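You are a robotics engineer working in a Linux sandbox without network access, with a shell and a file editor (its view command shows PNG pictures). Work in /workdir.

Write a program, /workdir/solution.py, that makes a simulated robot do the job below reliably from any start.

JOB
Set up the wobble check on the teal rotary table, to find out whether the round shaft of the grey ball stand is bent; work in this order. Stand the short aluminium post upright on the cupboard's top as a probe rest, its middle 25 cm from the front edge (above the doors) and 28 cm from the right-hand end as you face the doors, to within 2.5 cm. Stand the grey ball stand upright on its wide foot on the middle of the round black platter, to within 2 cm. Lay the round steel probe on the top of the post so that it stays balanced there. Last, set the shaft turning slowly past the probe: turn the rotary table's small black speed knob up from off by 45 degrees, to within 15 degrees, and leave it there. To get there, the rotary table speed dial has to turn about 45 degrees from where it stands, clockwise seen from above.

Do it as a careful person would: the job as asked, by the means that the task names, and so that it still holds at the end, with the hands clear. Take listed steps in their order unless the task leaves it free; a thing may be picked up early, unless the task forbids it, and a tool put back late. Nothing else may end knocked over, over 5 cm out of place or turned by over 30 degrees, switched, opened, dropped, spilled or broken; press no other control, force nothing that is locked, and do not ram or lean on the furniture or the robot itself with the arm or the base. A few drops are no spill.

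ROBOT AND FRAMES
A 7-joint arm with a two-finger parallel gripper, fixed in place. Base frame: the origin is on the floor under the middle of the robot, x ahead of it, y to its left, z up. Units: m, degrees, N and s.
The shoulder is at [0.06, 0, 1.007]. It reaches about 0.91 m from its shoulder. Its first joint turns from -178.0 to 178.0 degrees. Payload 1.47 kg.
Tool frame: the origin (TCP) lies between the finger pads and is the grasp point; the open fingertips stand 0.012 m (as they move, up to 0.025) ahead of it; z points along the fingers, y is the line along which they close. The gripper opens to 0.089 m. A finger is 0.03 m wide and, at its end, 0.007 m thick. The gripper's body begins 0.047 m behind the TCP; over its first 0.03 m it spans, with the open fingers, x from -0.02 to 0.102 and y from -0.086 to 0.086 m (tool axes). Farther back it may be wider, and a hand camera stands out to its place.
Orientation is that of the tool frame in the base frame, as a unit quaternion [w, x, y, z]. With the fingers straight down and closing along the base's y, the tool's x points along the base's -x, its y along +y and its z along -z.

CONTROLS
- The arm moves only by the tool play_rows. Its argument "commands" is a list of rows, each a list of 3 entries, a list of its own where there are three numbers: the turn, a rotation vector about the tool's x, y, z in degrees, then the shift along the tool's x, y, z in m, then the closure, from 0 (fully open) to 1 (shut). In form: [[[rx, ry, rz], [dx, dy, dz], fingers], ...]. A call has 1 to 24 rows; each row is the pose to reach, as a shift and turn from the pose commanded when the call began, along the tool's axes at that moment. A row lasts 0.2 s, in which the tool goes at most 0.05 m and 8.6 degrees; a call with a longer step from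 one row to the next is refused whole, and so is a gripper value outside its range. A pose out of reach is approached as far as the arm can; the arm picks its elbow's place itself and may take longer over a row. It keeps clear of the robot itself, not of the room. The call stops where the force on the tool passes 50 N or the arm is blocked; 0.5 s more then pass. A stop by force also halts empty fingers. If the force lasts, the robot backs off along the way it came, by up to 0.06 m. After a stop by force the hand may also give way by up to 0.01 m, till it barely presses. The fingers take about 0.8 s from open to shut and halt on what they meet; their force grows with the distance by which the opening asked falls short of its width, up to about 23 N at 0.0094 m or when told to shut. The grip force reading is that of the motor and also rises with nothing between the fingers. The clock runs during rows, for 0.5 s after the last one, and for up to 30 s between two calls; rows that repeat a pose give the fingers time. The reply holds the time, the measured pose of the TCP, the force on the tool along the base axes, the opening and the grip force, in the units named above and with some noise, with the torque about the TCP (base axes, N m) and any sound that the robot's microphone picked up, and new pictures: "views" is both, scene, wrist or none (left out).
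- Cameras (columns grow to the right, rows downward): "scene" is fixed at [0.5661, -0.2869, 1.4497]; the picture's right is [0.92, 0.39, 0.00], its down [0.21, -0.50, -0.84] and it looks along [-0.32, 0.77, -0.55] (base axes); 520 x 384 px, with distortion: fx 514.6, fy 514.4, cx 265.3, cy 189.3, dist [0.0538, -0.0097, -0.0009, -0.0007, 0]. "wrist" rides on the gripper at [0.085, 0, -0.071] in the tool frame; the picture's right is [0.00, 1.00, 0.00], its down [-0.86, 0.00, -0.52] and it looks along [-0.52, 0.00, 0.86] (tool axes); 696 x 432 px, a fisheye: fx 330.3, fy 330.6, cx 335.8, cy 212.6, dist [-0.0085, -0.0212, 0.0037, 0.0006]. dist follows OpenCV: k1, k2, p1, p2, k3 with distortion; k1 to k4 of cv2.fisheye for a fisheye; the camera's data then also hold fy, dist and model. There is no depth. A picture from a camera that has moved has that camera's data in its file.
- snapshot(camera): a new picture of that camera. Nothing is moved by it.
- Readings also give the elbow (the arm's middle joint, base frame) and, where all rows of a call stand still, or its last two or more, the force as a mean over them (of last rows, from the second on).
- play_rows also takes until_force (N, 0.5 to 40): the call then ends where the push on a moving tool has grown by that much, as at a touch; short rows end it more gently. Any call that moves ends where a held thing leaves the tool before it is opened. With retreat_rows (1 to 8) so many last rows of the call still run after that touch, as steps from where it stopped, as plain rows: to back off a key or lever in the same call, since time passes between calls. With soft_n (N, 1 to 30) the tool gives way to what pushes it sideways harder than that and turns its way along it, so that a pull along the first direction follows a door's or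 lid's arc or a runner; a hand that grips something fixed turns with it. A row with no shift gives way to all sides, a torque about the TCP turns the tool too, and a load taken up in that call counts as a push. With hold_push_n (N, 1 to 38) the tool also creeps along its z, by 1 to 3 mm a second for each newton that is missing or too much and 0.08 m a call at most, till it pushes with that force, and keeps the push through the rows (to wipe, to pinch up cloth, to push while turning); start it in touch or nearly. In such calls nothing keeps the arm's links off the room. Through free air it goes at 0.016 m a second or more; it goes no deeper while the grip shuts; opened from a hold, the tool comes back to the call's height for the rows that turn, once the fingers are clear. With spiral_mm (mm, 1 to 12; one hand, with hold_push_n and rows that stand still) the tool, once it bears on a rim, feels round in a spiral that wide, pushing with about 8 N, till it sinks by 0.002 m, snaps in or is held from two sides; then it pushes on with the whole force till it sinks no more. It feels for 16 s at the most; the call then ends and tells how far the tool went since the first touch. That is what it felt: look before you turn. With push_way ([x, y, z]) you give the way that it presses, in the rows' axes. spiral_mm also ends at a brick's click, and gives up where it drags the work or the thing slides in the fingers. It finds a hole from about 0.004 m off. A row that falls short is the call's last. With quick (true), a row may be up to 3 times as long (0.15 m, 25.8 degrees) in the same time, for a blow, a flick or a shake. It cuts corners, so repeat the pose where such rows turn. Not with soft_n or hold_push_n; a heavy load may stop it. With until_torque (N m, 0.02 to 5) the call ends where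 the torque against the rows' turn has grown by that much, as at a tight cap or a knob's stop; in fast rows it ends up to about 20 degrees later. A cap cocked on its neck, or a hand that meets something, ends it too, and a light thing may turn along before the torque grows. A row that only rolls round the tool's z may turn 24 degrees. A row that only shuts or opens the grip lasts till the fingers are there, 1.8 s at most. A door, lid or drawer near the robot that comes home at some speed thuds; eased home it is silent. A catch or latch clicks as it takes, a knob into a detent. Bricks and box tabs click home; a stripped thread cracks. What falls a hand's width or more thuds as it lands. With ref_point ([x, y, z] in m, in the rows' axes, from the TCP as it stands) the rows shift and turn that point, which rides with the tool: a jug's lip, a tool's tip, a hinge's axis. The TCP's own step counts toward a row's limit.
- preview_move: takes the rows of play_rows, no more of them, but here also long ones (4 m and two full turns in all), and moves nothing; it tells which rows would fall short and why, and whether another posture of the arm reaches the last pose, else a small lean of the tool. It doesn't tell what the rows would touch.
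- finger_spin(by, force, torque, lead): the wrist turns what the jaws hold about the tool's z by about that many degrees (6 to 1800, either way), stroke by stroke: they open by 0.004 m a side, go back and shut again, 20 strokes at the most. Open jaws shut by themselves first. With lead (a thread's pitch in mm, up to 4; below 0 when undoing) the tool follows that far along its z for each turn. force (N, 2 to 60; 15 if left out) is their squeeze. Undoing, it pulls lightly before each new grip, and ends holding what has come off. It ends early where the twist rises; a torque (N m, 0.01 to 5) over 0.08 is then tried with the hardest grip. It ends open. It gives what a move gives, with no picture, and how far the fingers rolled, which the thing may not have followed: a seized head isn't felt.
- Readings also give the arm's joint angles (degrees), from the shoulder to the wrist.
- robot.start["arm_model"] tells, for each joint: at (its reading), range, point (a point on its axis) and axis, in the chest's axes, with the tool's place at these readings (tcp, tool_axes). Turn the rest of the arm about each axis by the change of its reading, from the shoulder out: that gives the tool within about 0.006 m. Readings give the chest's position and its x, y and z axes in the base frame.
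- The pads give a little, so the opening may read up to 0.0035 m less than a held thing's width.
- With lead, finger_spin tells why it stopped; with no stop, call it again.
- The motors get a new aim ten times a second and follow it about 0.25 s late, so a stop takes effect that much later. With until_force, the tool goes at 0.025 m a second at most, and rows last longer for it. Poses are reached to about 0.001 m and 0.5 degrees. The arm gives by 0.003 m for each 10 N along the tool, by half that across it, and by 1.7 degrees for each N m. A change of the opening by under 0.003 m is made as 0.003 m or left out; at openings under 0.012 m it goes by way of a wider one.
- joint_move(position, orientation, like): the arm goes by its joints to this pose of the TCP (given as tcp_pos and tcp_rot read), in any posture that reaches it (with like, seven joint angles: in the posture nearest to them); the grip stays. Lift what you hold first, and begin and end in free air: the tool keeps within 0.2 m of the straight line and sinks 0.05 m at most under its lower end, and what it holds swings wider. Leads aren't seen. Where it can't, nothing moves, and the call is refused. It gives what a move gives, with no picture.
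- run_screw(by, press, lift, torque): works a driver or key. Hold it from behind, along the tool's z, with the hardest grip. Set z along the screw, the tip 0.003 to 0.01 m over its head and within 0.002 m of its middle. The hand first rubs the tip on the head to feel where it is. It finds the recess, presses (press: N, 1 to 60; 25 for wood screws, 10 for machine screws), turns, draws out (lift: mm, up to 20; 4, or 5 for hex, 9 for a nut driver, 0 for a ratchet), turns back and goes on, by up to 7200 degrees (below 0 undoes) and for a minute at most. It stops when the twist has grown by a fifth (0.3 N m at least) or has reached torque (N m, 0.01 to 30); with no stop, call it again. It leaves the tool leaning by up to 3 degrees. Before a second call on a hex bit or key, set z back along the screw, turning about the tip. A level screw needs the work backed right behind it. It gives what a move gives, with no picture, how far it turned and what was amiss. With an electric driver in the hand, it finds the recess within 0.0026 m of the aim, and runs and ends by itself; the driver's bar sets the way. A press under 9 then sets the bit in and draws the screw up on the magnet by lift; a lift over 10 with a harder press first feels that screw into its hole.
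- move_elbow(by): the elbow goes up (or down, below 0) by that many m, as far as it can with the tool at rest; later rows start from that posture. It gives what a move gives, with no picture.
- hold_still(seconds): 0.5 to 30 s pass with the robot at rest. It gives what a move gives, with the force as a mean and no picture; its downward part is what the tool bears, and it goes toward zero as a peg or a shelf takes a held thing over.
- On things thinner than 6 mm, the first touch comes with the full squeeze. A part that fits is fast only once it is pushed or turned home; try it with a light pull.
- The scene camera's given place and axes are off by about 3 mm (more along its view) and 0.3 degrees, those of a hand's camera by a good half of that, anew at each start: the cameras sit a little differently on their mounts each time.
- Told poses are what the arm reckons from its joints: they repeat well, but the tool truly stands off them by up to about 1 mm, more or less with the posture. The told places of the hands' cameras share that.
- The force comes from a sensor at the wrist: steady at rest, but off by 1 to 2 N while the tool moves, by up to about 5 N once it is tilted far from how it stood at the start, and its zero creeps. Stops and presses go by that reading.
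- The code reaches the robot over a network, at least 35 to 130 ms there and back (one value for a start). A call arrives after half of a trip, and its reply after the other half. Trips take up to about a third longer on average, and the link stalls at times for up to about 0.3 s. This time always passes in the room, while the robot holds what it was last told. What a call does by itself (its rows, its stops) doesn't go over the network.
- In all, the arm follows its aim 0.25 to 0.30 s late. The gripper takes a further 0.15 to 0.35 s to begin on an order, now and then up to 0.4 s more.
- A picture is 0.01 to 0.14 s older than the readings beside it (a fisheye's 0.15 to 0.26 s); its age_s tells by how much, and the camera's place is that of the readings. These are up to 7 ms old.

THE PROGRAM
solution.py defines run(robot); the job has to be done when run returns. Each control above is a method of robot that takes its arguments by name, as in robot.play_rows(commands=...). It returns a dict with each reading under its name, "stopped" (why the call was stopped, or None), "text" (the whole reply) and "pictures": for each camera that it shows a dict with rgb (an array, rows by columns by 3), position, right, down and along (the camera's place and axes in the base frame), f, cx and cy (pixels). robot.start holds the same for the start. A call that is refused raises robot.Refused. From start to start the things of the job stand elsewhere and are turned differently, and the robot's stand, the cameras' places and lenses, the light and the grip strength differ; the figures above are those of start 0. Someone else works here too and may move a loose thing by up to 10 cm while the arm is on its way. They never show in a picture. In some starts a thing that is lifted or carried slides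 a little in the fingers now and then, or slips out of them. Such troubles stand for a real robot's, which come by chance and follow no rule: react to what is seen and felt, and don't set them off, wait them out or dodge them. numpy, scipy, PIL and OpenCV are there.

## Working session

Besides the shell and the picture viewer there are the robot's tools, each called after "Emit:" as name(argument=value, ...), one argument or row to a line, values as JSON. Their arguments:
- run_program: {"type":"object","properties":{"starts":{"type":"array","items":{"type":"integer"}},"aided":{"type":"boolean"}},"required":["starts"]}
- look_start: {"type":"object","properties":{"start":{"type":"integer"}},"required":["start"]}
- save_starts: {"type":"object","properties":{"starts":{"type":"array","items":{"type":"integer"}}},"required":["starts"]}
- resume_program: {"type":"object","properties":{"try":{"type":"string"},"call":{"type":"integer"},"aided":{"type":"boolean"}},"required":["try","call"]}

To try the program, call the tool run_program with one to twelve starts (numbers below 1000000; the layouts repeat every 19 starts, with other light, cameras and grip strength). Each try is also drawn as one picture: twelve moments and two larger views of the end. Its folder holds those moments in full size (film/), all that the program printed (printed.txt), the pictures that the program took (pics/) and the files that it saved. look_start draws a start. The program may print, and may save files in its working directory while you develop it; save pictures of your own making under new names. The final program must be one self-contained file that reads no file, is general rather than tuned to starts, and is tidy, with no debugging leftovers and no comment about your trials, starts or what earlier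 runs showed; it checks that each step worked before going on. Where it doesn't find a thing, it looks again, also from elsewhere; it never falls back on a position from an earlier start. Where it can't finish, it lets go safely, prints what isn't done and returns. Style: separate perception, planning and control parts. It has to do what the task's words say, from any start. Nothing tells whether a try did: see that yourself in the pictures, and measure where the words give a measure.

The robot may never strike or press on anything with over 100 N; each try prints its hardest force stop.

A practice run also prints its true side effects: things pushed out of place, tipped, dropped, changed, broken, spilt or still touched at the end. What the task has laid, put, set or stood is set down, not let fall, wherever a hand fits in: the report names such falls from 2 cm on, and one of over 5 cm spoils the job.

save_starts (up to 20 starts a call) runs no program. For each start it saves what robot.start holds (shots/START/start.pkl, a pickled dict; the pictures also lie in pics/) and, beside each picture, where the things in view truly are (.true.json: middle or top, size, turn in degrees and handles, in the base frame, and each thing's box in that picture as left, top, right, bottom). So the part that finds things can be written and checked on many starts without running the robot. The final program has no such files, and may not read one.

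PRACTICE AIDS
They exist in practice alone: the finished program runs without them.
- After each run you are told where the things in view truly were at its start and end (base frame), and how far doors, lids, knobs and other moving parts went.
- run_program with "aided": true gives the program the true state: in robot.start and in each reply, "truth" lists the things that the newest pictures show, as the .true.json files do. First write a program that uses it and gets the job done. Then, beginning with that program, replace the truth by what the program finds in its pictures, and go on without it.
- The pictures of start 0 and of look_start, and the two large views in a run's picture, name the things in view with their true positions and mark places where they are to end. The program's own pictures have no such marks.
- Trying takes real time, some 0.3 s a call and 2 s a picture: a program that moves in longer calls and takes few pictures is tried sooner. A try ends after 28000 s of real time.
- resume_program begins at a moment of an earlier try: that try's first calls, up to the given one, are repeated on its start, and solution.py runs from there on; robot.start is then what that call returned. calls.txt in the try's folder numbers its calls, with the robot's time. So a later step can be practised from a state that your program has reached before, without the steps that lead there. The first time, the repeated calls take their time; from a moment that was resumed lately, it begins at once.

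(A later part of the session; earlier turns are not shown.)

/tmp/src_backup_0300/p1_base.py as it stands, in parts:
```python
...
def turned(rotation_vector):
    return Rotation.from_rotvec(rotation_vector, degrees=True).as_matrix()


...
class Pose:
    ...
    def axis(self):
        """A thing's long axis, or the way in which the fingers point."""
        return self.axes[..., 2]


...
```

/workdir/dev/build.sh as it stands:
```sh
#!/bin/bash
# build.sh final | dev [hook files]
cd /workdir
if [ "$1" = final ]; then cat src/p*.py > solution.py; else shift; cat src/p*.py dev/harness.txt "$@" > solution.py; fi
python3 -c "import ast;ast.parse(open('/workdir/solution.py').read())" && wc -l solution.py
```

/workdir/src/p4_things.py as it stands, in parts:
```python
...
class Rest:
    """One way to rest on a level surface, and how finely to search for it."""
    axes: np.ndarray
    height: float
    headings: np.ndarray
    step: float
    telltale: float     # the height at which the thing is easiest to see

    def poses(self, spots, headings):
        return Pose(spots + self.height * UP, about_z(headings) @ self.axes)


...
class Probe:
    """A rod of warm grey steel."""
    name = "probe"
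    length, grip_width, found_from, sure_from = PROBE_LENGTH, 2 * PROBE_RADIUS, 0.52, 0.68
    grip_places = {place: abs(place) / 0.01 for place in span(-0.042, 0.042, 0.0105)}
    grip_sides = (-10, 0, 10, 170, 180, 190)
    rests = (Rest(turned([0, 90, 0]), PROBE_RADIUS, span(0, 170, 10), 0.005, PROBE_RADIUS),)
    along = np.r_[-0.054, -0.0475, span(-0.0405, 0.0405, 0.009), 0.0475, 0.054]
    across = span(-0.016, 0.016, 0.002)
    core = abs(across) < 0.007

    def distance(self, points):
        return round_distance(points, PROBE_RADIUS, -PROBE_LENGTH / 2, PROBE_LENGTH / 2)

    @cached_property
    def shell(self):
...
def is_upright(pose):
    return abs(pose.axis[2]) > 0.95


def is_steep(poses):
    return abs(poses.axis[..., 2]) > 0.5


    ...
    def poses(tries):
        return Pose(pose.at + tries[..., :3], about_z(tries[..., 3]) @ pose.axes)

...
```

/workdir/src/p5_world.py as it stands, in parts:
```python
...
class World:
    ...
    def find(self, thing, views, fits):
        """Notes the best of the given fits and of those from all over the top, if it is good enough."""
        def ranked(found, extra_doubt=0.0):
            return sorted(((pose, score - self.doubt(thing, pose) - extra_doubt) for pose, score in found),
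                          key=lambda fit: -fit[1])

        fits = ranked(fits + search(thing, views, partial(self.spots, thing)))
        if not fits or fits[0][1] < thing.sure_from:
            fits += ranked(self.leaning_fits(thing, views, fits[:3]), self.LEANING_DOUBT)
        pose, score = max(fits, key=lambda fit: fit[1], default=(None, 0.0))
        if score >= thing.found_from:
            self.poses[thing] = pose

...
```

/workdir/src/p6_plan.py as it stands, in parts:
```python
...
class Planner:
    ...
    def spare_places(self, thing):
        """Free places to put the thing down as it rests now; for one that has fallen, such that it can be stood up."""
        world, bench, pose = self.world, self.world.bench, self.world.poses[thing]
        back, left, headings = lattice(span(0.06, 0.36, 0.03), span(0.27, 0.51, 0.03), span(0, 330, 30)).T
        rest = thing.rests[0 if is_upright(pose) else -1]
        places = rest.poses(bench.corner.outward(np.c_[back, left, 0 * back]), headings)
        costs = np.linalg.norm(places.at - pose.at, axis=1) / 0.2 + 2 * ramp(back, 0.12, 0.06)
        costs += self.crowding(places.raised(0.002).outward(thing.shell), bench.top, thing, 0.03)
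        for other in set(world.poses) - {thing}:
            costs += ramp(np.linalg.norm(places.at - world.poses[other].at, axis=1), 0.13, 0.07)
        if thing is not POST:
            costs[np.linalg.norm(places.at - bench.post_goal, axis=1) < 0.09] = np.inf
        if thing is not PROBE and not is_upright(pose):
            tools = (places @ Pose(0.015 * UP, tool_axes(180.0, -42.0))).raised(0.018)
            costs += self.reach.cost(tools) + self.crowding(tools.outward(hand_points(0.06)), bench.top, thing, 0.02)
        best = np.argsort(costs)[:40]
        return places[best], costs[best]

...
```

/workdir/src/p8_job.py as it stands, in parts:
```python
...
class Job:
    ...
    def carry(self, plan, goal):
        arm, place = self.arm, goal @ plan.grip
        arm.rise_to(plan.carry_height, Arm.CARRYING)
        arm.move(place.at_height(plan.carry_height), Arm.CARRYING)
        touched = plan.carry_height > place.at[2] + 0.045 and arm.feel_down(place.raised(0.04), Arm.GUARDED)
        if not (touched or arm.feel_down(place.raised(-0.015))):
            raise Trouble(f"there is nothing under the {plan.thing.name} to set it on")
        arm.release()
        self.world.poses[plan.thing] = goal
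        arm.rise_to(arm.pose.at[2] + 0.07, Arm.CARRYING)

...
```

```bash
cd /workdir; python3 - <<'E'
import re
def sub(f,a,b):
    s=open(f).read(); assert s.count(a)==1,(f,a); open(f,'w').write(s.replace(a,b))
sub('src/p5_world.py',"""        if not fits or fits[0][1] < thing.sure_from:
            fits += ranked""","""        if not fits or fits[0][1] < (thing.found_from if thing is PROBE else thing.sure_from):
            fits += ranked""")
sub('src/p4_things.py',"""    along = np.r_[-0.054,""","""    aslant = Rest(turned([0, 68, 0]), 0.024, None, None, None)     # on one end; let go like this, it lies down
    along = np.r_[-0.054,""")
sub('src/p4_things.py',"""    headings: np.ndarray
    step: float
    telltale: float     # the height at which the thing is easiest to see
""","""    headings: np.ndarray = None
    step: float = None
    telltale: float = None      # the height at which the thing is easiest to see
""")
sub('src/p4_things.py',"0.024, None, None, None)     #","0.024)      #")
sub('src/p6_plan.py',"""        rest = thing.rests[0 if is_upright(pose) else -1]
""","""        rest = PROBE.aslant if thing is PROBE and is_steep(pose) else thing.rests[0 if is_upright(pose) else -1]
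""")
sub('src/p8_job.py',"""        self.world.poses[plan.thing] = goal
""","""        if plan.thing is not PROBE or abs(goal.axis[2]) < 0.1:      # else it has yet to come to rest
            self.world.poses[plan.thing] = goal
""")
E
OMP_NUM_THREADS=1 python3 dev/t39.py 027_start46 027_start49 018_start42 029_start39; for r in 027_start46 027_start49 018_start42 029_start39; do echo $r; grep -n "FORCED\|Trouble" runs/$r/log.txt runs/$r/printed.txt | head -8; done; cat dev/harness.txt
```

```text
  pick [0.407 0.338 0.868] [96. -4.  0.] w 0.046 grip [-0.012  0.     0.002] place [0.395 0.403 0.856] [90. 23.  0.] h 0.91
  time 3.4
027_start46 0.99-0.00 [-1. -1.  1.] 6deg | 0.94-0.00 [0. 1. 1.] 7deg | 1.08-0.00 [ -1. -11.   6.] 10deg
  pick [0.427 0.34  0.872] [92. -2.  0.] w 0.046 grip [-0.013 -0.     0.011] place [0.395 0.395 0.86 ] [90. 18.  0.] h 0.914
  time 3.1
027_start49 1.06-0.00 [1. 0. 1.] 8deg | 0.94-0.00 [1. 1. 1.] 9deg | 1.05-0.00 [ -6. -21.  10.] 19deg
  pick [0.45  0.308 0.913] [126.  -1.  -0.] w 0.046 grip [-0.004  0.     0.048] place [0.353 0.371 0.867] [-0. 53.  0.] h 0.955
  time 2.8
018_start42 0.73-0.00 [-1. -7.  4.] 17deg | 0.65-0.00 [  9. -10.   3.] 29deg | 0.85-0.00 [ 0. -5.  4.] 16deg
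  pick [0.509 0.361 0.925] [70. -9. -0.] w 0.046 grip [-0.006  0.     0.058] place [0.38  0.456 0.874] [30. 48. -0.] h 1.017
  time 3.5
029_start39 1.19-0.00 [11. -9.  9.] 31deg | 1.10-0.00 [ 37. -12.   8.] 46deg | 1.07-0.00 [ 17. -14.   9.] 39deg
027_start46
runs/027_start46/log.txt:56:FORCED ball stand [-0.04  0.08]
runs/027_start46/log.txt:58:Trouble: the ball stand slipped out of the fingers.
runs/027_start46/log.txt:109:FORCED probe [-0.114  0.111]
runs/027_start46/log.txt:111:Trouble: the probe slipped out of the fingers.
runs/027_start46/log.txt:144:Trouble: the fingers met something on their way to the probe.
runs/027_start46/log.txt:177:Trouble: the fingers met something on their way to the probe.
runs/027_start46/log.txt:211:Trouble: the fingers met something on their way to the probe.
runs/027_start46/log.txt:246:Trouble: the fingers met something on their way to the probe.
027_start49
runs/027_start49/log.txt:56:FORCED ball stand [-0.112  0.112]
runs/027_start49/log.txt:58:Trouble: the ball stand slipped out of the fingers.
runs/027_start49/log.txt:108:FORCED probe [-0.101  0.123]
runs/027_start49/log.txt:110:Trouble: the probe slipped out of the fingers.
runs/027_start49/log.txt:138:Trouble: the probe is not where it was seen.
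runs/027_start49/log.txt:163:Trouble: the probe is not to be seen.
runs/027_start49/log.txt:190:Trouble: the probe is not where it was seen.
runs/027_start49/log.txt:214:Trouble: the probe is not to be seen.
018_start42
runs/018_start42/log.txt:53:FORCED ball stand [-0.077  0.105]
runs/018_start42/log.txt:55:Trouble: the ball stand slipped out of the fingers.
runs/018_start42/log.txt:79:Trouble: the ball stand slipped out of the fingers.
runs/018_start42/log.txt:133:FORCED probe [-0.082  0.102]
runs/018_start42/log.txt:135:Trouble: the probe slipped out of the fingers.
runs/018_start42/log.txt:161:Trouble: the probe is not where it was seen.
runs/018_start42/log.txt:184:Trouble: the probe is not to be seen.
runs/018_start42/log.txt:209:Trouble: the probe is not where it was seen.
029_start39
runs/029_start39/log.txt:56:FORCED ball stand [-0.046  0.107]
runs/029_start39/log.txt:58:Trouble: the ball stand slipped out of the fingers.
runs/029_start39/log.txt:78:Trouble: the fingers met something on their way to the ball stand.
runs/029_start39/log.txt:96:Trouble: the ball stand is not where it was seen.
runs/029_start39/log.txt:178:FORCED probe [-0.044  0.108]
runs/029_start39/log.txt:180:Trouble: the probe slipped out of the fingers.
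runs/029_start39/log.txt:201:Trouble: the probe is not where it was seen.
runs/029_start39/log.txt:225:Trouble: the probe is not to be seen.


# ---------------- development harness (not part of the final program)
import builtins as _b, pickle as _pk, time as _t, traceback as _tb
_log = open('log.txt', 'w'); _t0 = _t.time()
def print(*a): _b.print(*a, file=_log, flush=True)
class _Stop(BaseException): pass
class _Proxy:
    def __init__(s, r):
        s._r, s.start, s.Refused, s.n, s.last, s.shots, s.truth = r, r.start, r.Refused, 0, r.start, [], {}
        s.note(r.start)
    def note(s, rep):
        for t in rep.get('truth') or []: s.truth[t['name']] = t
    def short(s):
        o = ''
        for n, k in (('short aluminium post', 'P'), ('grey ball stand', 'S'), ('steel probe', 'R')):
            t = s.truth.get(n)
            if t: o += f" {k}{t['centre']}/{t['yaw']:.0f}/{t['tilt']}".replace(', ', ',')
        return o
    def __getattr__(s, name):
        f = getattr(s._r, name)
        def g(**kw):
            s.n += 1
            if s.n > 700 or _t.time() - _t0 > 1500: raise _Stop()
            who = '<'.join(x.name for x in _tb.extract_stack()[-7:-2][::-1] if x.name not in ('run', 'call', 'play', '<genexpr>', '<listcomp>'))
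            try: rep = f(**kw)
            except s.Refused as e:
                print(s.n, name, who, 'REFUSED', e); raise
            s.note(rep)
            if name == 'snapshot':
                pic = dict(rep['pictures'][kw['camera']]); pic['rgb'] = cv2.imencode('.png', pic['rgb'])[1]
                w, x, y, z = s.last['tcp_rot']
                s.shots.append(dict(tag=who, n=s.n, pic=pic, truth=dict(s.truth), p=np.array(s.last['tcp_pos']), R=Rotation.from_quat([x, y, z, w]).as_matrix(), w=s.last['width']))
                print(s.n, 'SNAP', len(s.shots) - 1, who, s.short())
            elif name == 'preview_move': print(s.n, 'preview', rep['text'][:150].split('truth')[0].strip())
            else:
                s.last = l = rep; w, x, y, z = l['tcp_rot']
                an = tool_angles(Rotation.from_quat([x, y, z, w]).as_matrix()).round().tolist()
                print(s.n, who, f"t{l['clock']} p{l['tcp_pos']} a{an} F{l['ft_force']} w{l['width']} q{[round(v) for v in l['joint angles']]}".replace(', ', ','),
                      'STOP ' + l['stopped'][:60] if l['stopped'] else '', l.get('heard', ''), 'SHORT' if 'out of reach' in l['text'] else '')
            return rep
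        return g
def _d(p): return f"{p.at.round(3).tolist()} ax{p.axis.round(2).tolist()}".replace(', ', ',')
_refit, _search, _knob, _fit, _corner = refit, search, read_knob, fit_table, find_corner
_depth = [0]
def refit(thing, views, pose):
    p, sc = _refit(thing, views, pose)
    if not _depth[0]: print('      refit', thing.name, _d(p), f'{sc:.2f}')
    return p, sc
def search(thing, views, spots):
    _depth[0] += 1; t = _t.time(); F = sorted(_search(thing, views, spots), key=lambda f: -f[1]); _depth[0] -= 1
    print('      search', thing.name, f'{_t.time()-t:.0f}s', ' | '.join(f'{_d(p)} {sc:.2f}' for p, sc in F[:3])); return F
_find = World.find
def _f(self, thing, views, fits):
    _find(self, thing, views, fits); print('      found', thing.name, _d(self.poses[thing]) if thing in self.poses else None)
World.find = _f
def read_knob(v, b):
    m, a = _knob(v, b); print('      knob', m.round(4), round(a, 1)); return m, a
def fit_table(v, r):
    t, m = _fit(v, r); print('      table', t.at.round(4), heading_of(t.axes[:, 0]).round(1), 'mount', m.round(4)); return t, m
def find_corner(v, t):
    c = _corner(v, t); print('      corner', c.at.round(4), heading_of(c.axes[:, 0]).round(1), 'goal', Bench(t, c).post_goal.round(4)); return c
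_work = Job.work
def _w(self):
    try: _work(self)
    except Exception: print(_tb.format_exc()); raise
Job.work = _w
def run(robot):
    r = _Proxy(robot); job = Job(r)
    try:
        _hook(job, r); job.run()
    except _Stop: print('HARNESS STOP')
    except Exception: print(_tb.format_exc()); _b.print('CRASH', _tb.format_exc()[-300:])
    _pk.dump(r.shots, open('log.pkl', 'wb'))
    print('real', round(_t.time() - _t0))
    _log.close()
    _b.print(' '.join(l.strip().replace('Trouble: the ', '')[:34] + ';' for l in open('log.txt') if l[:1].isalpha() and 'slipped' not in l)[:420], open('log.txt').read().count('slipped'), 'slips')
def _hook(job, r): pass
```

```bash
cd /workdir; dev/build.sh dev dev/hook_tight.txt; df -h /workdir | tail -1; du -sh runs
```

```text
1770 solution.py
/dev/vda        252G  4.9G   77G   6% /
3.0G	runs
```

Emit:
run_program(
  starts=[46,49,42,39],
  aided=true,
)

```text
start 46: the program ran to its end; ended at 353 s after 175 calls; force stops 0; side effects: none; picture: runs/030_start46/film.png
truly, at the start (base frame, m): short aluminium post middle [0.497, 0.219, 0.924], turned -71.0 degrees; side cupboard top top [0.506, 0.72, 0.82], turned -90.0 degrees; grey ball stand middle [0.457, 0.398, 0.851], turned -79.0 degrees; platter top top [0.525, 0.22, 0.884], turned 180.0 degrees; steel probe middle [0.392, 0.39, 0.828], turned 101.0 degrees; short post top top [0.497, 0.219, 0.964], turned -83.0 degrees; rotary table speed dial middle [0.4, 0.22, 0.887], turned to 0.0 degrees (shut 0.0, open 180.0); right charger spring contact middle [0.396, 0.512, 0.844], slid to -0.0 (shut 0.0, open 0.003); battery charger middle [0.42, 0.54, 0.833], turned -180.0 degrees; rotary table middle [0.48, 0.22, 0.847], turned 180.0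 degrees; rotary table platter middle [0.525, 0.22, 0.88], turned to 0.0 degrees (shut 0.0, open 360.0)
truly, at the end (base frame, m): short aluminium post middle [0.525, 0.351, 0.86], turned -89.0 degrees; side cupboard top top [0.506, 0.72, 0.82], turned -90.0 degrees; grey ball stand middle [0.527, 0.227, 0.915], turned -151.0 degrees; platter top top [0.525, 0.22, 0.884], turned -177.0 degrees; steel probe middle [0.525, 0.351, 0.908], turned 90.0 degrees; short post top top [0.525, 0.351, 0.9], turned -101.0 degrees; rotary table speed dial middle [0.4, 0.22, 0.887], turned to 44.2 degrees (shut 0.0, open 180.0); rotary table platter middle [0.525, 0.22, 0.88], turned to 3.2 degrees (shut 0.0, open 360.0); rotary table middle [0.48, 0.22, 0.847], turned 180.0 degrees; rotary table plug middle [0.738, 0.36, 0.95], turned -90.0 degrees; rotary table cord middle [0.681, 0.304, 0.845]; charger plug middle [0.738, 0.5, 0.95], turned -90.0 degrees; right charger spring contact middle [0.396, 0.512, 0.844], slid to -0.0 (shut 0.0, open 0.003); battery charger middle [0.42, 0.54, 0.833], turned -180.0 degrees; charger cord middle [0.623, 0.53, 0.84]; left charger spring contact middle [0.396, 0.568, 0.844], slid to -0.0 (shut 0.0, open 0.003)
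truly, parts that move: rotary table speed dial turns from 0 (shut) to 180 (open) degrees: 0 at the start, 0 to 44.2 on the way, 44.2 at the end; right charger spring contact slides from 0 (shut) to 3 (open) mm: -0 at the start, -0 to -0 on the way, -0 at the end; rotary table platter turns from 0 (shut) to 360 (open) degrees: 0 at the start, -0.2 to 3.3 on the way, 3.2 at the end; left charger spring contact slides from 0 (shut) to 3 (open) mm: -0 at the start, -0 to -0 on the way, -0 at the end; right side cupboard door turns from 0 (shut) to 108 (open) degrees: 0 at the start, 0 to 0 on the way, 0 at the end
FORCED ball stand [-0.075  0.1  ]; FORCED probe [-0.095  0.122]; The wobble check is set up.; real 283; 2 slips

start 49: the program ran to its end; ended at 342 s after 171 calls; force stops 0; side effects: none; picture: runs/030_start49/film.png
truly, at the start (base frame, m): short aluminium post middle [0.5, 0.263, 0.924], turned 147.0 degrees; side cupboard top top [0.506, 0.72, 0.82], turned -90.0 degrees; grey ball stand middle [0.439, 0.352, 0.851], turned 84.0 degrees; platter top top [0.525, 0.22, 0.884], turned 180.0 degrees; steel probe middle [0.315, 0.389, 0.828], turned 145.0 degrees; short post top top [0.5, 0.263, 0.964], turned 135.0 degrees; rotary table speed dial middle [0.4, 0.22, 0.887], turned to 0.0 degrees (shut 0.0, open 180.0); rotary table platter middle [0.525, 0.22, 0.88], turned to -0.0 degrees (shut 0.0, open 360.0); rotary table middle [0.48, 0.22, 0.847], turned 180.0 degrees
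truly, at the end (base frame, m): short aluminium post middle [0.526, 0.35, 0.86], turned -180.0 degrees; side cupboard top top [0.506, 0.72, 0.82], turned -90.0 degrees; grey ball stand middle [0.525, 0.219, 0.915], turned 85.0 degrees; platter top top [0.525, 0.22, 0.884], turned -180.0 degrees; steel probe middle [0.53, 0.35, 0.908], turned 90.0 degrees; short post top top [0.526, 0.35, 0.9], turned 168.0 degrees; rotary table speed dial middle [0.4, 0.22, 0.887], turned to 45.4 degrees (shut 0.0, open 180.0); rotary table platter middle [0.525, 0.22, 0.88], turned to 0.1 degrees (shut 0.0, open 360.0); rotary table middle [0.48, 0.22, 0.847], turned 180.0 degrees; rotary table plug middle [0.738, 0.36, 0.95], turned -90.0 degrees; rotary table cord middle [0.681, 0.304, 0.845]; charger plug middle [0.738, 0.5, 0.95], turned -90.0 degrees; battery charger middle [0.42, 0.54, 0.833], turned 180.0 degrees; charger cord middle [0.624, 0.53, 0.84]
truly, parts that move: rotary table speed dial turns from 0 (shut) to 180 (open) degrees: 0 at the start, 0 to 45.4 on the way, 45.4 at the end; rotary table platter turns from 0 (shut) to 360 (open) degrees: -0 at the start, -0.5 to 0.1 on the way, 0.1 at the end; right charger spring contact slides from 0 (shut) to 3 (open) mm: -0 at the start, -0 to -0 on the way, -0 at the end; left charger spring contact slides from 0 (shut) to 3 (open) mm: -0 at the start, -0 to -0 on the way, -0 at the end; right side cupboard door turns from 0 (shut) to 108 (open) degrees: 0 at the start, 0 to 0 on the way, 0 at the end
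FORCED ball stand [-0.044  0.112]; FORCED probe [-0.095  0.119]; probe is not where it was seen.; The wobble check is set up.; real 300; 4 slips

start 42: the program ran to its end; ended at 358 s after 173 calls; force stops 0; side effects: none; picture: runs/030_start42/film.png
truly, at the start (base frame, m): short aluminium post middle [0.527, 0.255, 0.924], turned -138.0 degrees; side cupboard top top [0.506, 0.72, 0.82], turned -90.0 degrees; grey ball stand middle [0.456, 0.362, 0.851], turned -107.0 degrees; platter top top [0.525, 0.22, 0.884], turned 180.0 degrees; steel probe middle [0.358, 0.389, 0.828], turned 44.0 degrees; short post top top [0.527, 0.255, 0.964], turned -150.0 degrees; rotary table speed dial middle [0.4, 0.22, 0.887], turned to 0.0 degrees (shut 0.0, open 180.0)
truly, at the end (base frame, m): short aluminium post middle [0.526, 0.353, 0.86], turned -90.0 degrees; side cupboard top top [0.506, 0.72, 0.82], turned -90.0 degrees; grey ball stand middle [0.524, 0.215, 0.915], turned 171.0 degrees; platter top top [0.525, 0.22, 0.884], turned -180.0 degrees; steel probe middle [0.526, 0.353, 0.908], turned -90.0 degrees; short post top top [0.526, 0.353, 0.9], turned -102.0 degrees; rotary table speed dial middle [0.4, 0.22, 0.887], turned to 45.0 degrees (shut 0.0, open 180.0); rotary table platter middle [0.525, 0.22, 0.88], turned to 0.2 degrees (shut 0.0, open 360.0); rotary table middle [0.48, 0.22, 0.847], turned 180.0 degrees; rotary table plug middle [0.738, 0.36, 0.95], turned -90.0 degrees; rotary table cord middle [0.681, 0.304, 0.845]; right charger spring contact middle [0.396, 0.512, 0.844], slid to -0.0 (shut 0.0, open 0.003); charger plug middle [0.738, 0.5, 0.95], turned -90.0 degrees; battery charger middle [0.42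, 0.54, 0.833], turned 180.0 degrees; charger cord middle [0.624, 0.53, 0.84]; left charger spring contact middle [0.397, 0.568, 0.844], slid to -0.0 (shut 0.0, open 0.003)
truly, parts that move: rotary table speed dial turns from 0 (shut) to 180 (open) degrees: 0 at the start, 0 to 45 on the way, 45 at the end; rotary table platter turns from 0 (shut) to 360 (open) degrees: -0 at the start, -0 to 0.3 on the way, 0.2 at the end; left charger spring contact slides from 0 (shut) to 3 (open) mm: -0 at the start, -0 to -0 on the way, -0 at the end; right charger spring contact slides from 0 (shut) to 3 (open) mm: -0 at the start, -0 to -0 on the way, -0 at the end; right side cupboard door turns from 0 (shut) to 108 (open) degrees: 0 at the start, 0 to 0 on the way, 0 at the end
FORCED ball stand [-0.042  0.093]; FORCED probe [-0.082  0.087]; The wobble check is set up.; real 309; 3 slips

start 39: the program ran to its end; ended at 417 s after 204 calls; force stops 0; side effects: none; picture: runs/030_start39/film.png
truly, at the start (base frame, m): short aluminium post middle [0.492, 0.263, 0.924], turned -111.0 degrees; side cupboard top top [0.506, 0.77, 0.82], turned -90.0 degrees; grey ball stand middle [0.455, 0.423, 0.851], turned -155.0 degrees; platter top top [0.525, 0.27, 0.884], turned 180.0 degrees; steel probe middle [0.363, 0.45, 0.828], turned 12.0 degrees; short post top top [0.492, 0.263, 0.964], turned -123.0 degrees; rotary table speed dial middle [0.4, 0.27, 0.887], turned to 0.0 degrees (shut 0.0, open 180.0)
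truly, at the end (base frame, m): short aluminium post middle [0.524, 0.4, 0.86], turned -90.0 degrees; side cupboard top top [0.506, 0.77, 0.82], turned -90.0 degrees; grey ball stand middle [0.525, 0.268, 0.915], turned 177.0 degrees; platter top top [0.525, 0.27, 0.884], turned -179.0 degrees; steel probe middle [0.524, 0.4, 0.908], turned 90.0 degrees; short post top top [0.524, 0.4, 0.9], turned -102.0 degrees; rotary table speed dial middle [0.4, 0.27, 0.887], turned to 45.3 degrees (shut 0.0, open 180.0); rotary table platter middle [0.525, 0.27, 0.88], turned to 0.6 degrees (shut 0.0, open 360.0); rotary table middle [0.48, 0.27, 0.847], turned 180.0 degrees; rotary table plug middle [0.738, 0.41, 0.95], turned -90.0 degrees; rotary table cord middle [0.681, 0.354, 0.845]; charger plug middle [0.738, 0.55, 0.95], turned -90.0 degrees; battery charger middle [0.42, 0.59, 0.833], turned 180.0 degrees; charger cord middle [0.624, 0.58, 0.84]; left charger spring contact middle [0.397, 0.618, 0.844], slid to -0.0 (shut 0.0, open 0.003)
truly, parts that move: rotary table speed dial turns from 0 (shut) to 180 (open) degrees: 0 at the start, 0 to 45.3 on the way, 45.3 at the end; rotary table platter turns from 0 (shut) to 360 (open) degrees: 0 at the start, 0 to 0.6 on the way, 0.6 at the end; right charger spring contact slides from 0 (shut) to 3 (open) mm: -0 at the start, -0 to -0 on the way, -0 at the end; left charger spring contact slides from 0 (shut) to 3 (open) mm: -0 at the start, -0 to -0 on the way, -0 at the end; right side cupboard door turns from 0 (shut) to 108 (open) degrees: 0 at the start, 0 to 0 on the way, 0 at the end
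FORCED ball stand [-0.085  0.078]; FORCED probe [-0.067  0.112]; fingers did not get hold of the pr; fingers did not get hold of the pr; Trouble: there is nothing under th; The wobble check is set up.; real 348; 2 slips
```

```bash
cd /workdir; for s in 46 49 42 39; do echo == $s; grep -n "FORCED probe" -A60 runs/030_start$s/log.txt | grep "found probe\|FORCED\|Trouble\|SNAP" | cut -c1-200 | head -12; done; grep -n "FORCED probe" -A140 runs/030_start39/log.txt | cut -c1-210 | sed -n 1,130p | grep -v "preview\|fly<"
```

```text
== 46
141:FORCED probe [-0.095  0.122]
143-Trouble: the probe slipped out of the fingers.
147-112 SNAP 22 view<views_from<survey<work<_w  P[0.525,0.351,0.86]/-89/0 S[0.527,0.227,0.915]/-151/0 R[0.429,0.34,0.854]/88/40
149-114 SNAP 23 view<views_from<survey<work<_w  P[0.525,0.351,0.86]/-89/0 S[0.527,0.227,0.915]/-151/0 R[0.429,0.34,0.854]/88/40
153-      found probe [0.427,0.341,0.854] ax[-0.01,-0.76,0.65]
156-117 SNAP 24 view<look<take<bring<work  P[0.525,0.351,0.86]/-89/0 S[0.527,0.227,0.915]/-151/0 R[0.429,0.34,0.854]/88/40
159-119 SNAP 25 view<look<take<bring<work  P[0.525,0.351,0.86]/-89/0 S[0.527,0.227,0.915]/-151/0 R[0.429,0.34,0.854]/88/40
175-134 SNAP 26 view<views_from<survey<work<_w  P[0.525,0.351,0.86]/-89/0 S[0.527,0.227,0.915]/-151/0 R[0.395,0.403,0.828]/89/12
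177-136 SNAP 27 view<views_from<survey<work<_w  P[0.525,0.351,0.86]/-89/0 S[0.527,0.227,0.915]/-151/0 R[0.395,0.403,0.828]/89/12
181-      found probe [0.395,0.403,0.827] ax[0.01,1.0,0.0]
184-139 SNAP 28 view<look<take<bring<work  P[0.525,0.351,0.86]/-89/0 S[0.527,0.227,0.915]/-151/0 R[0.395,0.403,0.828]/89/12
187-141 SNAP 29 view<look<take<bring<work  P[0.525,0.351,0.86]/-89/0 S[0.527,0.227,0.915]/-151/0 R[0.395,0.403,0.828]/89/12
== 49
108:FORCED probe [-0.095  0.119]
110-Trouble: the probe slipped out of the fingers.
114-84 SNAP 18 view<views_from<survey<work<_w  P[0.526,0.35,0.86]/-180/0 S[0.525,0.219,0.915]/85/0 R[0.431,0.327,0.858]/91/50
116-86 SNAP 19 view<views_from<survey<work<_w  P[0.526,0.35,0.86]/-180/0 S[0.525,0.219,0.915]/85/0 R[0.431,0.327,0.858]/91/50
120-      found probe [0.431,0.319,0.864] ax[-0.0,-0.39,0.92]
123-89 SNAP 20 view<look<take<bring<work  P[0.526,0.35,0.86]/-180/0 S[0.525,0.219,0.915]/85/0 R[0.431,0.327,0.858]/91/50
126-91 SNAP 21 view<look<take<bring<work  P[0.526,0.35,0.86]/-180/0 S[0.525,0.219,0.915]/85/0 R[0.431,0.327,0.858]/91/50
128-Trouble: the probe is not where it was seen.
132-95 SNAP 22 view<views_from<survey<work<_w  P[0.526,0.35,0.86]/-180/0 S[0.525,0.219,0.915]/85/0 R[0.431,0.327,0.858]/91/50
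134-97 SNAP 23 view<views_from<survey<work<_w  P[0.526,0.35,0.86]/-180/0 S[0.525,0.219,0.915]/85/0 R[0.431,0.327,0.858]/91/50
138-      found probe [0.43,0.316,0.865] ax[0.06,-0.28,0.96]
141-100 SNAP 24 view<look<take<bring<work  P[0.526,0.35,0.86]/-180/0 S[0.525,0.219,0.915]/85/0 R[0.431,0.327,0.858]/91/50
== 42
143:FORCED probe [-0.082  0.087]
145-Trouble: the probe slipped out of the fingers.
149-114 SNAP 22 view<views_from<survey<work<_w  P[0.526,0.353,0.86]/-90/0 S[0.524,0.215,0.915]/171/0 R[0.442,0.404,0.828]/-90/154
151-116 SNAP 23 view<views_from<survey<work<_w  P[0.526,0.353,0.86]/-90/0 S[0.524,0.215,0.915]/171/0 R[0.442,0.404,0.828]/-90/154
155-      found probe [0.444,0.404,0.828] ax[-0.02,1.0,0.0]
158-119 SNAP 24 view<look<take<bring<work  P[0.526,0.353,0.86]/-90/0 S[0.524,0.215,0.915]/171/0 R[0.442,0.404,0.828]/-90/154
161-121 SNAP 25 view<look<take<bring<work  P[0.526,0.353,0.86]/-90/0 S[0.524,0.215,0.915]/171/0 R[0.442,0.404,0.828]/-90/154
168-Trouble: the probe slipped out of the fingers.
174-132 SNAP 26 view<views_from<survey<work<_w  P[0.526,0.353,0.86]/-90/0 S[0.524,0.215,0.915]/171/0 R[0.442,0.404,0.828]/-89/125
176-134 SNAP 27 view<views_from<survey<work<_w  P[0.526,0.353,0.86]/-90/0 S[0.524,0.215,0.915]/171/0 R[0.442,0.404,0.828]/-89/125
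180-      found probe [0.441,0.403,0.828] ax[-0.01,1.0,0.0]
183-137 SNAP 28 view<look<take<bring<work  P[0.526,0.353,0.86]/-90/0 S[0.524,0.215,0.915]/171/0 R[0.442,0.404,0.828]/-89/125
== 39
108:FORCED probe [-0.067  0.112]
110-Trouble: the probe slipped out of the fingers.
114-84 SNAP 18 view<views_from<survey<work<_w  P[0.524,0.4,0.86]/-90/0 S[0.525,0.268,0.915]/177/0 R[0.456,0.384,0.856]/88/44
116-86 SNAP 19 view<views_from<survey<work<_w  P[0.524,0.4,0.86]/-90/0 S[0.525,0.268,0.915]/177/0 R[0.456,0.384,0.856]/88/44
120-      found probe [0.454,0.37,0.865] ax[-0.05,-0.38,0.92]
123-89 SNAP 20 view<look<take<bring<work  P[0.524,0.4,0.86]/-90/0 S[0.525,0.268,0.915]/177/0 R[0.456,0.384,0.856]/88/44
125-91 SNAP 21 view<look<take<bring<work  P[0.524,0.4,0.86]/-90/0 S[0.525,0.268,0.915]/177/0 R[0.456,0.384,0.856]/88/44
129-Trouble: the fingers did not get hold of the probe.
135-99 SNAP 22 view<views_from<survey<work<_w  P[0.524,0.4,0.86]/-90/0 S[0.525,0.268,0.915]/177/0 R[0.454,0.388,0.855]/88/42
137-101 SNAP 23 view<views_from<survey<work<_w  P[0.524,0.4,0.86]/-90/0 S[0.525,0.268,0.915]/177/0 R[0.454,0.388,0.855]/88/42
143-104 SNAP 24 view<look<take<bring<work  P[0.524,0.4,0.86]/-90/0 S[0.525,0.268,0.915]/177/0 R[0.454,0.388,0.855]/88/42
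146-106 SNAP 25 view<look<take<bring<work  P[0.524,0.4,0.86]/-90/0 S[0.525,0.268,0.915]/177/0 R[0.454,0.388,0.855]/88/42
108:FORCED probe [-0.067  0.112]
109-80 set_opening<_drop_carry<put<bring t173.1 p[0.4556,0.384,0.9401] a[90.0,0.0,0.0] F[0.2,-0.1,-0.2] w0.0281 q[41,17,4,100,-1,63,-45]   
110-Trouble: the probe slipped out of the fingers.
111-81 rise_to<let_go<work<_w t175.8 p[0.4556,0.3843,1.0772] a[90.0,0.0,0.0] F[0.5,-0.1,-0.6] w0.0281 q[40,15,5,80,-1,85,-45]   
112-82 set_opening<views_from<survey<work t177.6 p[0.4556,0.3843,1.0774] a[90.0,0.0,0.0] F[0.5,0.0,-0.5] w0.0888 q[40,15,5,80,-1,85,-45]   
114-84 SNAP 18 view<views_from<survey<work<_w  P[0.524,0.4,0.86]/-90/0 S[0.525,0.268,0.915]/177/0 R[0.456,0.384,0.856]/88/44
116-86 SNAP 19 view<views_from<survey<work<_w  P[0.524,0.4,0.86]/-90/0 S[0.525,0.268,0.915]/177/0 R[0.456,0.384,0.856]/88/44
117-      refit post [0.523,0.401,0.862] ax[0.0,0.0,1.0] 0.70
118-      refit ball stand [0.522,0.27,0.917] ax[0.0,0.0,1.0] 0.87
119-      search probe 5s [0.395,0.576,0.83] ax[0.04,1.0,0.0] 0.46 | [0.462,0.383,0.83] ax[-0.26,0.97,0.0] 0.42 | [0.47,0.579,0.83] ax[0.01,1.0,0.0] 0.41
120-      found probe [0.454,0.37,0.865] ax[-0.05,-0.38,0.92]
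122-88 move<take<bring<work t196.7 p[0.4542,0.3643,1.0194] a[82.0,-27.0,-0.0] F[0.5,-0.2,-0.5] w0.0463 q[56,35,-11,60,-10,107,-37]   
123-89 SNAP 20 view<look<take<bring<work  P[0.524,0.4,0.86]/-90/0 S[0.525,0.268,0.915]/177/0 R[0.456,0.384,0.856]/88/44
124-90 move<take<bring<work t198.5 p[0.4541,0.3654,0.9487] a[82.0,-28.0,0.0] F[0.4,-0.2,-0.3] w0.0463 q[56,35,-10,72,-10,97,-34]   
125-91 SNAP 21 view<look<take<bring<work  P[0.524,0.4,0.86]/-90/0 S[0.525,0.268,0.915]/177/0 R[0.456,0.384,0.856]/88/44
126-      refit probe [0.455,0.37,0.865] ax[-0.05,-0.38,0.92] 1.00
127-92 feel_down<take<bring<work t201.4 p[0.4533,0.3661,0.91] a[82.0,-27.0,-0.0] F[0.4,-0.3,-0.5] w0.0463 q[58,35,-12,77,-9,90,-33]   
128-93 set_opening<close_on<take<bring t203.2 p[0.4534,0.3666,0.9114] a[82.0,-27.0,-0.0] F[0.5,1.4,1.9] w0.0 q[58,35,-12,77,-9,90,-34]   
129-Trouble: the fingers did not get hold of the probe.
130-94 set_opening<release<let_go<work t204.6 p[0.4535,0.3662,0.9103] a[82.0,-27.0,-0.0] F[0.3,0.1,0.3] w0.0065 q[57,36,-12,77,-8,90,-34]   
131-95 set_opening<release<let_go<work t205.7 p[0.4538,0.3653,0.9104] a[82.0,-27.0,0.0] F[0.6,-0.3,-0.6] w0.0144 q[57,35,-12,77,-8,90,-34]   
132-96 rise_to<let_go<work<_w t208.8 p[0.4539,0.3659,1.0766] a[82.0,-27.0,0.0] F[0.4,-0.2,-0.7] w0.0144 q[55,41,-11,40,-10,120,-40]   
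133-97 set_opening<views_from<survey<work t210.5 p[0.4538,0.3659,1.0765] a[82.0,-27.0,0.0] F[0.5,0.0,-0.7] w0.0883 q[55,41,-11,40,-10,120,-40]   
135-99 SNAP 22 view<views_from<survey<work<_w  P[0.524,0.4,0.86]/-90/0 S[0.525,0.268,0.915]/177/0 R[0.454,0.388,0.855]/88/42
137-101 SNAP 23 view<views_from<survey<work<_w  P[0.524,0.4,0.86]/-90/0 S[0.525,0.268,0.915]/177/0 R[0.454,0.388,0.855]/88/42
138-      refit post [0.523,0.401,0.862] ax[0.0,0.0,1.0] 0.77
139-      refit ball stand [0.522,0.27,0.917] ax[0.0,0.0,1.0] 0.88
140-      refit probe [0.451,0.375,0.865] ax[-0.07,-0.38,0.92] 0.96
142-103 move<take<bring<work t223.3 p[0.4487,0.3649,1.022] a[79.0,-2.0,0.0] F[0.5,-0.1,-0.5] w0.0295 q[54,12,-12,92,2,77,-37]   
143-104 SNAP 24 view<look<take<bring<work  P[0.524,0.4,0.86]/-90/0 S[0.525,0.268,0.915]/177/0 R[0.454,0.388,0.855]/88/42
144-      refit probe [0.453,0.38,0.865] ax[0.01,-0.39,0.92] 1.03
145-105 move<take<bring<work t225.4 p[0.453,0.3686,0.9459] a[91.0,-2.0,0.0] F[0.5,0.1,-0.5] w0.0295 q[53,16,-10,101,1,66,-49]   
146-106 SNAP 25 view<look<take<bring<work  P[0.524,0.4,0.86]/-90/0 S[0.525,0.268,0.915]/177/0 R[0.454,0.388,0.855]/88/42
147-      refit probe [0.452,0.388,0.865] ax[0.04,-0.38,0.92] 1.03
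148-107 feel_down<take<bring<work t228.1 p[0.4527,0.369,0.9119] a[91.0,-2.0,-0.0] F[0.6,0.0,-0.2] w0.0295 q[52,17,-10,104,1,60,-49]   
149-108 set_opening<close_on<take<bring t229.5 p[0.4527,0.3689,0.9119] a[91.0,-2.0,-0.0] F[0.5,0.1,-0.3] w0.0 q[52,17,-10,104,1,60,-49]   
150-Trouble: the fingers did not get hold of the probe.
151-109 set_opening<release<let_go<work t230.8 p[0.4527,0.3689,0.9119] a[91.0,-2.0,-0.0] F[0.5,0.1,-0.3] w0.006 q[52,17,-10,104,1,60,-49]   
152-110 set_opening<release<let_go<work t232.0 p[0.4527,0.3689,0.9119] a[91.0,-2.0,-0.0] F[0.5,0.1,-0.3] w0.0139 q[52,17,-10,104,1,60,-49]   
153-111 rise_to<let_go<work<_w t235.0 p[0.4528,0.3687,1.0772] a[91.0,-2.0,-0.0] F[0.3,0.1,-0.7] w0.0139 q[51,14,-8,81,0,86,-49]   
154-112 set_opening<views_from<survey<work t236.7 p[0.4528,0.3686,1.0773] a[91.0,-2.0,-0.0] F[0.3,0.2,-0.8] w0.0888 q[51,14,-8,81,0,86,-49]   
156-114 SNAP 26 view<views_from<survey<work<_w  P[0.524,0.4,0.86]/-90/0 S[0.525,0.268,0.915]/177/0 R[0.454,0.39,0.854]/90/40
158-116 SNAP 27 view<views_from<survey<work<_w  P[0.524,0.4,0.86]/-90/0 S[0.525,0.268,0.915]/177/0 R[0.454,0.39,0.854]/90/40
159-      refit post [0.522,0.402,0.862] ax[0.0,0.0,1.0] 0.76
160-      refit ball stand [0.522,0.271,0.917] ax[0.0,0.0,1.0] 0.87
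161-      refit probe [0.449,0.382,0.865] ax[-0.02,-0.39,0.92] 0.82
163-118 move<take<bring<work t251.3 p[0.4474,0.3917,0.9893] a[95.0,-38.0,-4.0] F[0.7,-0.1,-0.5] w0.0461 q[64,41,-11,58,-20,107,-42]   
164-119 SNAP 28 view<look<take<bring<work  P[0.524,0.4,0.86]/-90/0 S[0.525,0.268,0.915]/177/0 R[0.454,0.39,0.854]/90/40
165-120 move<take<bring<work t252.7 p[0.4462,0.3926,0.951] a[96.0,-38.0,-4.0] F[0.6,-0.2,-0.6] w0.0461 q[64,41,-10,65,-20,101,-40]   
166-121 SNAP 29 view<look<take<bring<work  P[0.524,0.4,0.86]/-90/0 S[0.525,0.268,0.915]/177/0 R[0.454,0.39,0.854]/90/40
167-      refit probe [0.453,0.383,0.865] ax[-0.06,-0.38,0.92] 0.76
168-122 feel_down<take<bring<work t257.4 p[0.447,0.3925,0.8786] a[95.0,-37.0,-4.0] F[0.5,-0.2,-0.4] w0.0461 q[62,44,-9,72,-20,92,-36]   
169-123 set_opening<close_on<take<bring t258.8 p[0.447,0.3925,0.8787] a[95.0,-37.0,-4.0] F[0.6,-0.2,-0.4] w0.0161 q[62,44,-9,72,-20,92,-36]   
170-124 rise_to<carry<_drop_carry<put t260.0 p[0.4466,0.3925,0.9204] a[95.0,-37.0,-4.0] F[0.4,-0.1,-2.0] w0.0161 q[63,42,-9,68,-20,97,-38]   
171-125 move<carry<_drop_carry<put t262.1 p[0.3906,0.4495,0.9204] a[94.0,8.0,-10.0] F[0.3,0.0,-1.7] w0.0156 q[56,11,-2,114,-3,42,-38]   
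172-126 feel_down<carry<_drop_carry<put t263.7 p[0.3903,0.45,0.903] a[94.0,8.0,-9.0] F[0.4,0.1,-1.6] w0.0156 q[56,13,-2,115,-3,40,-38]   
173-127 feel_down<carry<_drop_carry<put t269.1 p[0.3906,0.4501,0.8679] a[94.0,8.0,-9.0] F[0.3,0.2,-1.6] w0.0156 q[59,16,-5,117,-1,35,-39]   
174-128 feel_down<carry<_drop_carry<put t272.8 p[0.3906,0.4499,0.8495] a[93.0,8.0,-9.0] F[0.3,0.1,-1.6] w0.0156 q[58,18,-4,118,-1,32,-38] STOP stopped in row 14: the force on the tool changed by as much   
175-129 feel_down<carry<_drop_carry<put t274.0 p[0.3908,0.4501,0.8494] a[94.0,8.0,-10.0] F[0.5,0.8,1.0] w0.0156 q[59,18,-5,118,-2,32,-38]   
176-130 rise_to<carry<_drop_carry<put t275.7 p[0.3906,0.4496,0.9188] a[94.0,8.0,-10.0] F[0.1,0.5,-2.2] w0.0156 q[58,12,-4,115,-2,42,-39]   
177-131 move<carry<_drop_carry<put t277.9 p[0.4472,0.3923,0.9212] a[95.0,-37.0,-4.0] F[0.5,-0.2,-1.8] w0.0156 q[62,41,-9,69,-20,97,-38]   
178-132 feel_down<carry<_drop_carry<put t283.3 p[0.4473,0.3926,0.8857] a[96.0,-37.0,-4.0] F[0.4,0.0,-1.5] w0.0156 q[62,43,-8,72,-20,93,-36]   
179-133 feel_down<carry<_drop_carry<put t285.2 p[0.4467,0.3922,0.8792] a[95.0,-38.0,-4.0] F[0.7,0.0,-0.6] w0.0156 q[62,44,-8,72,-21,92,-35] STOP stopped in row 6: the force on the tool changed by as much a  
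180-134 feel_down<carry<_drop_carry<put t286.5 p[0.4467,0.3922,0.8791] a[95.0,-38.0,-4.0] F[0.5,-0.1,-0.4] w0.0156 q[62,44,-8,72,-21,92,-35] STOP stopped in row 4: the force on the tool changed by as much a  
181-135 set_opening<release<carry<_drop_carry t287.7 p[0.4468,0.3922,0.8791] a[96.0,-38.0,-4.0] F[0.4,-0.1,-0.7] w0.0211 q[62,44,-8,72,-21,92,-36]   
182-136 set_opening<release<carry<_drop_carry t288.9 p[0.4468,0.3922,0.8791] a[96.0,-38.0,-4.0] F[0.5,0.0,-0.7] w0.0293 q[62,44,-8,72,-21,92,-36]   
183-137 rise_to<carry<_drop_carry<put t290.6 p[0.4471,0.392,0.9503] a[96.0,-38.0,-4.0] F[0.2,-0.2,-0.8] w0.0293 q[62,41,-8,65,-21,101,-39]   
184-Trouble: there is nothing under the probe to set it on.
185-138 rise_to<let_go<work<_w t293.0 p[0.4474,0.3917,1.0762] a[96.0,-37.0,-4.0] F[0.5,-0.3,-0.6] w0.0293 q[61,56,-12,19,-23,129,-54]   
186-139 set_opening<views_from<survey<work t295.0 p[0.447,0.3918,1.0755] a[96.0,-38.0,-4.0] F[0.5,-0.2,-0.9] w0.0888 q[61,54,-12,22,-23,128,-53]   
188-141 SNAP 30 view<views_from<survey<work<_w  P[0.524,0.4,0.86]/-90/0 S[0.525,0.268,0.915]/177/0 R[0.45,0.39,0.854]/93/40
190-143 SNAP 31 view<views_from<survey<work<_w  P[0.524,0.4,0.86]/-90/0 S[0.525,0.268,0.915]/177/0 R[0.45,0.39,0.854]/93/40
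191-      refit post [0.522,0.402,0.862] ax[0.0,0.0,1.0] 0.75
192-      refit ball stand [0.521,0.271,0.917] ax[0.0,0.0,1.0] 0.88
193-      search probe 4s [0.394,0.574,0.83] ax[0.04,1.0,0.0] 0.46 | [0.453,0.388,0.83] ax[-0.27,0.96,0.0] 0.44 | [0.472,0.568,0.83] ax[0.01,1.0,0.0] 0.40
194-      found probe [0.447,0.391,0.857] ax[0.04,-0.75,0.66]
196-145 move<take<bring<work t312.5 p[0.4452,0.3921,0.9839] a[99.0,-2.0,-8.0] F[0.1,0.4,-1.0] w0.0456 q[55,11,-8,102,-5,62,-50]   
197-146 SNAP 32 view<look<take<bring<work  P[0.524,0.4,0.86]/-90/0 S[0.525,0.268,0.915]/177/0 R[0.45,0.39,0.854]/93/40
198-      refit probe [0.445,0.394,0.857] ax[0.05,-0.75,0.66] 1.25
199-147 move<take<bring<work t314.1 p[0.4429,0.3942,0.9316] a[101.0,-2.0,-8.0] F[0.4,0.1,-0.7] w0.0456 q[55,13,-8,108,-5,54,-50]   
200-148 SNAP 33 view<look<take<bring<work  P[0.524,0.4,0.86]/-90/0 S[0.525,0.268,0.915]/177/0 R[0.45,0.39,0.854]/93/40
201-      refit probe [0.448,0.393,0.857] ax[0.03,-0.75,0.66] 1.26
202-149 feel_down<take<bring<work t317.9 p[0.4425,0.3944,0.8727] a[101.0,-2.0,-8.0] F[0.3,-0.2,-0.9] w0.0456 q[54,18,-7,112,-5,45,-49]   
203-150 set_opening<close_on<take<bring t319.9 p[0.4427,0.3943,0.8731] a[101.0,-2.0,-8.0] F[0.8,0.0,-0.6] w0.0161 q[54,18,-7,112,-5,45,-49]   
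204-151 rise_to<carry<_drop_carry<put t321.1 p[0.4429,0.3944,0.9156] a[101.0,-2.0,-8.0] F[0.3,0.2,-2.0] w0.0161 q[54,14,-6,109,-5,52,-50]   
205-152 move<carry<_drop_carry<put t322.9 p[0.3911,0.4468,0.9156] a[94.0,18.0,-9.0] F[0.3,0.0,-1.9] w0.0161 q[53,8,-1,123,11,30,-51]   
206-153 feel_down<carry<_drop_carry<put t324.4 p[0.3909,0.4471,0.9018] a[94.0,18.0,-9.0] F[0.2,0.1,-1.5] w0.0161 q[53,10,-1,124,11,28,-52]   
207-154 feel_down<carry<_drop_carry<put t329.8 p[0.3908,0.4472,0.8657] a[94.0,17.0,-9.0] F[0.0,0.4,-1.5] w0.0161 q[53,13,0,125,11,22,-52]   
208-155 feel_down<carry<_drop_carry<put t331.7 p[0.391,0.4468,0.8607] a[94.0,18.0,-9.0] F[0.2,0.2,-1.7] w0.0161 q[56,14,-3,125,15,22,-55] STOP stopped in row 7: the force on the tool changed by as much a  
209-156 feel_down<carry<_drop_carry<put t333.2 p[0.3905,0.447,0.8604] a[94.0,18.0,-9.0] F[0.4,0.3,-0.3] w0.0161 q[55,14,-2,125,16,22,-56] STOP stopped in row 5: the force on the tool changed by as much a  
210-157 set_opening<release<carry<_drop_carry t334.5 p[0.3906,0.4471,0.8604] a[94.0,18.0,-9.0] F[0.2,0.3,-0.6] w0.0221 q[56,14,-3,125,14,22,-55]   
211-158 set_opening<release<carry<_drop_carry t335.7 p[0.3906,0.4471,0.8604] a[94.0,18.0,-9.0] F[0.2,0.3,-0.5] w0.0305 q[56,14,-3,125,14,22,-55]   
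212-159 rise_to<carry<_drop_carry<put t337.4 p[0.3908,0.4459,0.9305] a[94.0,18.0,-9.0] F[0.2,0.1,-0.8] w0.03 q[56,7,-4,122,10,32,-51]   
213-160 rise_to<views_from<survey<work t338.8 p[0.3904,0.4458,1.0767] a[94.0,18.0,-9.0] F[0.3,0.4,-0.8] w0.03 q[54,0,-3,106,6,56,-46]   
214-161 set_opening<views_from<survey<work t340.2 p[0.3908,0.446,1.0778] a[94.0,18.0,-9.0] F[0.1,0.4,-0.6] w0.0888 q[54,0,-3,106,6,56,-46]   
216-163 SNAP 34 view<views_from<survey<work<_w  P[0.524,0.4,0.86]/-90/0 S[0.525,0.268,0.915]/177/0 R[0.399,0.45,0.828]/88/48
218-165 SNAP 35 view<views_from<survey<work<_w  P[0.524,0.4,0.86]/-90/0 S[0.525,0.268,0.915]/177/0 R[0.399,0.45,0.828]/88/48
219-      refit post [0.522,0.402,0.862] ax[0.0,0.0,1.0] 0.76
220-      refit ball stand [0.522,0.271,0.917] ax[0.0,0.0,1.0] 0.88
221-      search probe 4s [0.398,0.452,0.83] ax[0.03,1.0,0.0] 0.92 | [0.398,0.452,0.83] ax[0.02,1.0,0.0] 0.91 | [0.395,0.452,0.83] ax[0.07,1.0,0.0] 0.84
222-      found probe [0.398,0.452,0.83] ax[0.03,1.0,0.0]
224-167 move<take<bring<work t356.6 p[0.3976,0.4522,0.9602] a[88.0,0.0,-0.0] F[0.8,-0.2,0.0] w0.0461 q[60,18,-7,94,2,67,-37]   
225-168 SNAP 36 view<look<take<bring<work  P[0.524,0.4,0.86]/-90/0 S[0.525,0.268,0.915]/177/0 R[0.399,0.45,0.828]/88/48
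226-      refit probe [0.4,0.452,0.83] ax[0.04,1.0,0.0] 0.93
227-169 move<take<bring<work t358.7 p[0.3988,0.4523,0.8715] a[88.0,-0.0,0.0] F[0.2,0.2,-0.4] w0.0461 q[58,24,-6,102,3,55,-37]   
228-170 SNAP 37 view<look<take<bring<work  P[0.524,0.4,0.86]/-90/0 S[0.525,0.268,0.915]/177/0 R[0.399,0.45,0.828]/88/48
229-      refit probe [0.399,0.455,0.83] ax[0.03,1.0,0.0] 0.87
230-171 feel_down<take<bring<work t363.7 p[0.3999,0.4524,0.8436] a[87.0,-0.0,0.0] F[0.2,-0.2,0.2] w0.0461 q[58,26,-6,103,3,51,-36] STOP stopped in row 21: the force on the tool changed by as much   
231-172 feel_down<take<bring<work t365.0 p[0.4,0.4524,0.8436] a[87.0,-0.0,0.0] F[0.0,-0.2,0.1] w0.0461 q[58,26,-6,103,3,51,-36] STOP stopped in row 4: the force on the tool changed by as much a  
232-173 move<take<bring<work t365.9 p[0.399,0.4522,0.8465] a[87.0,0.0,-0.0] F[0.3,0.0,-0.3] w0.0461 q[58,26,-6,103,3,51,-36]   
233-174 set_opening<close_on<take<bring t367.3 p[0.399,0.4521,0.8478] a[87.0,0.0,-0.0] F[0.4,0.1,-0.2] w0.0161 q[58,26,-6,103,3,51,-36]   
234-175 rise_to<carry<_drop_carry<put t369.3 p[0.3998,0.4516,0.9401] a[87.0,0.0,-0.0] F[0.4,0.0,-1.6] w0.0161 q[57,20,-5,96,2,64,-36]   
235-176 move<carry<_drop_carry<put t371.8 p[0.5218,0.4027,0.9412] a[90.0,0.0,0.0] F[0.8,0.2,-1.2] w0.0161 q[46,30,-6,81,4,69,-51]   
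236-177 feel_down<carry<_drop_carry<put t374.8 p[0.5224,0.4028,0.9277] a[90.0,0.0,0.0] F[0.4,0.1,0.1] w0.0161 q[46,30,-6,83,3,68,-51] STOP stopped in row 12: the force on the tool changed by as much   
237-178 feel_down<carry<_drop_carry<put t376.2 p[0.5224,0.4028,0.9277] a[90.0,0.0,0.0] F[0.5,0.2,0.2] w0.0161 q[46,30,-6,83,3,68,-51] STOP stopped in row 4: the force on the tool changed by as much a  
```

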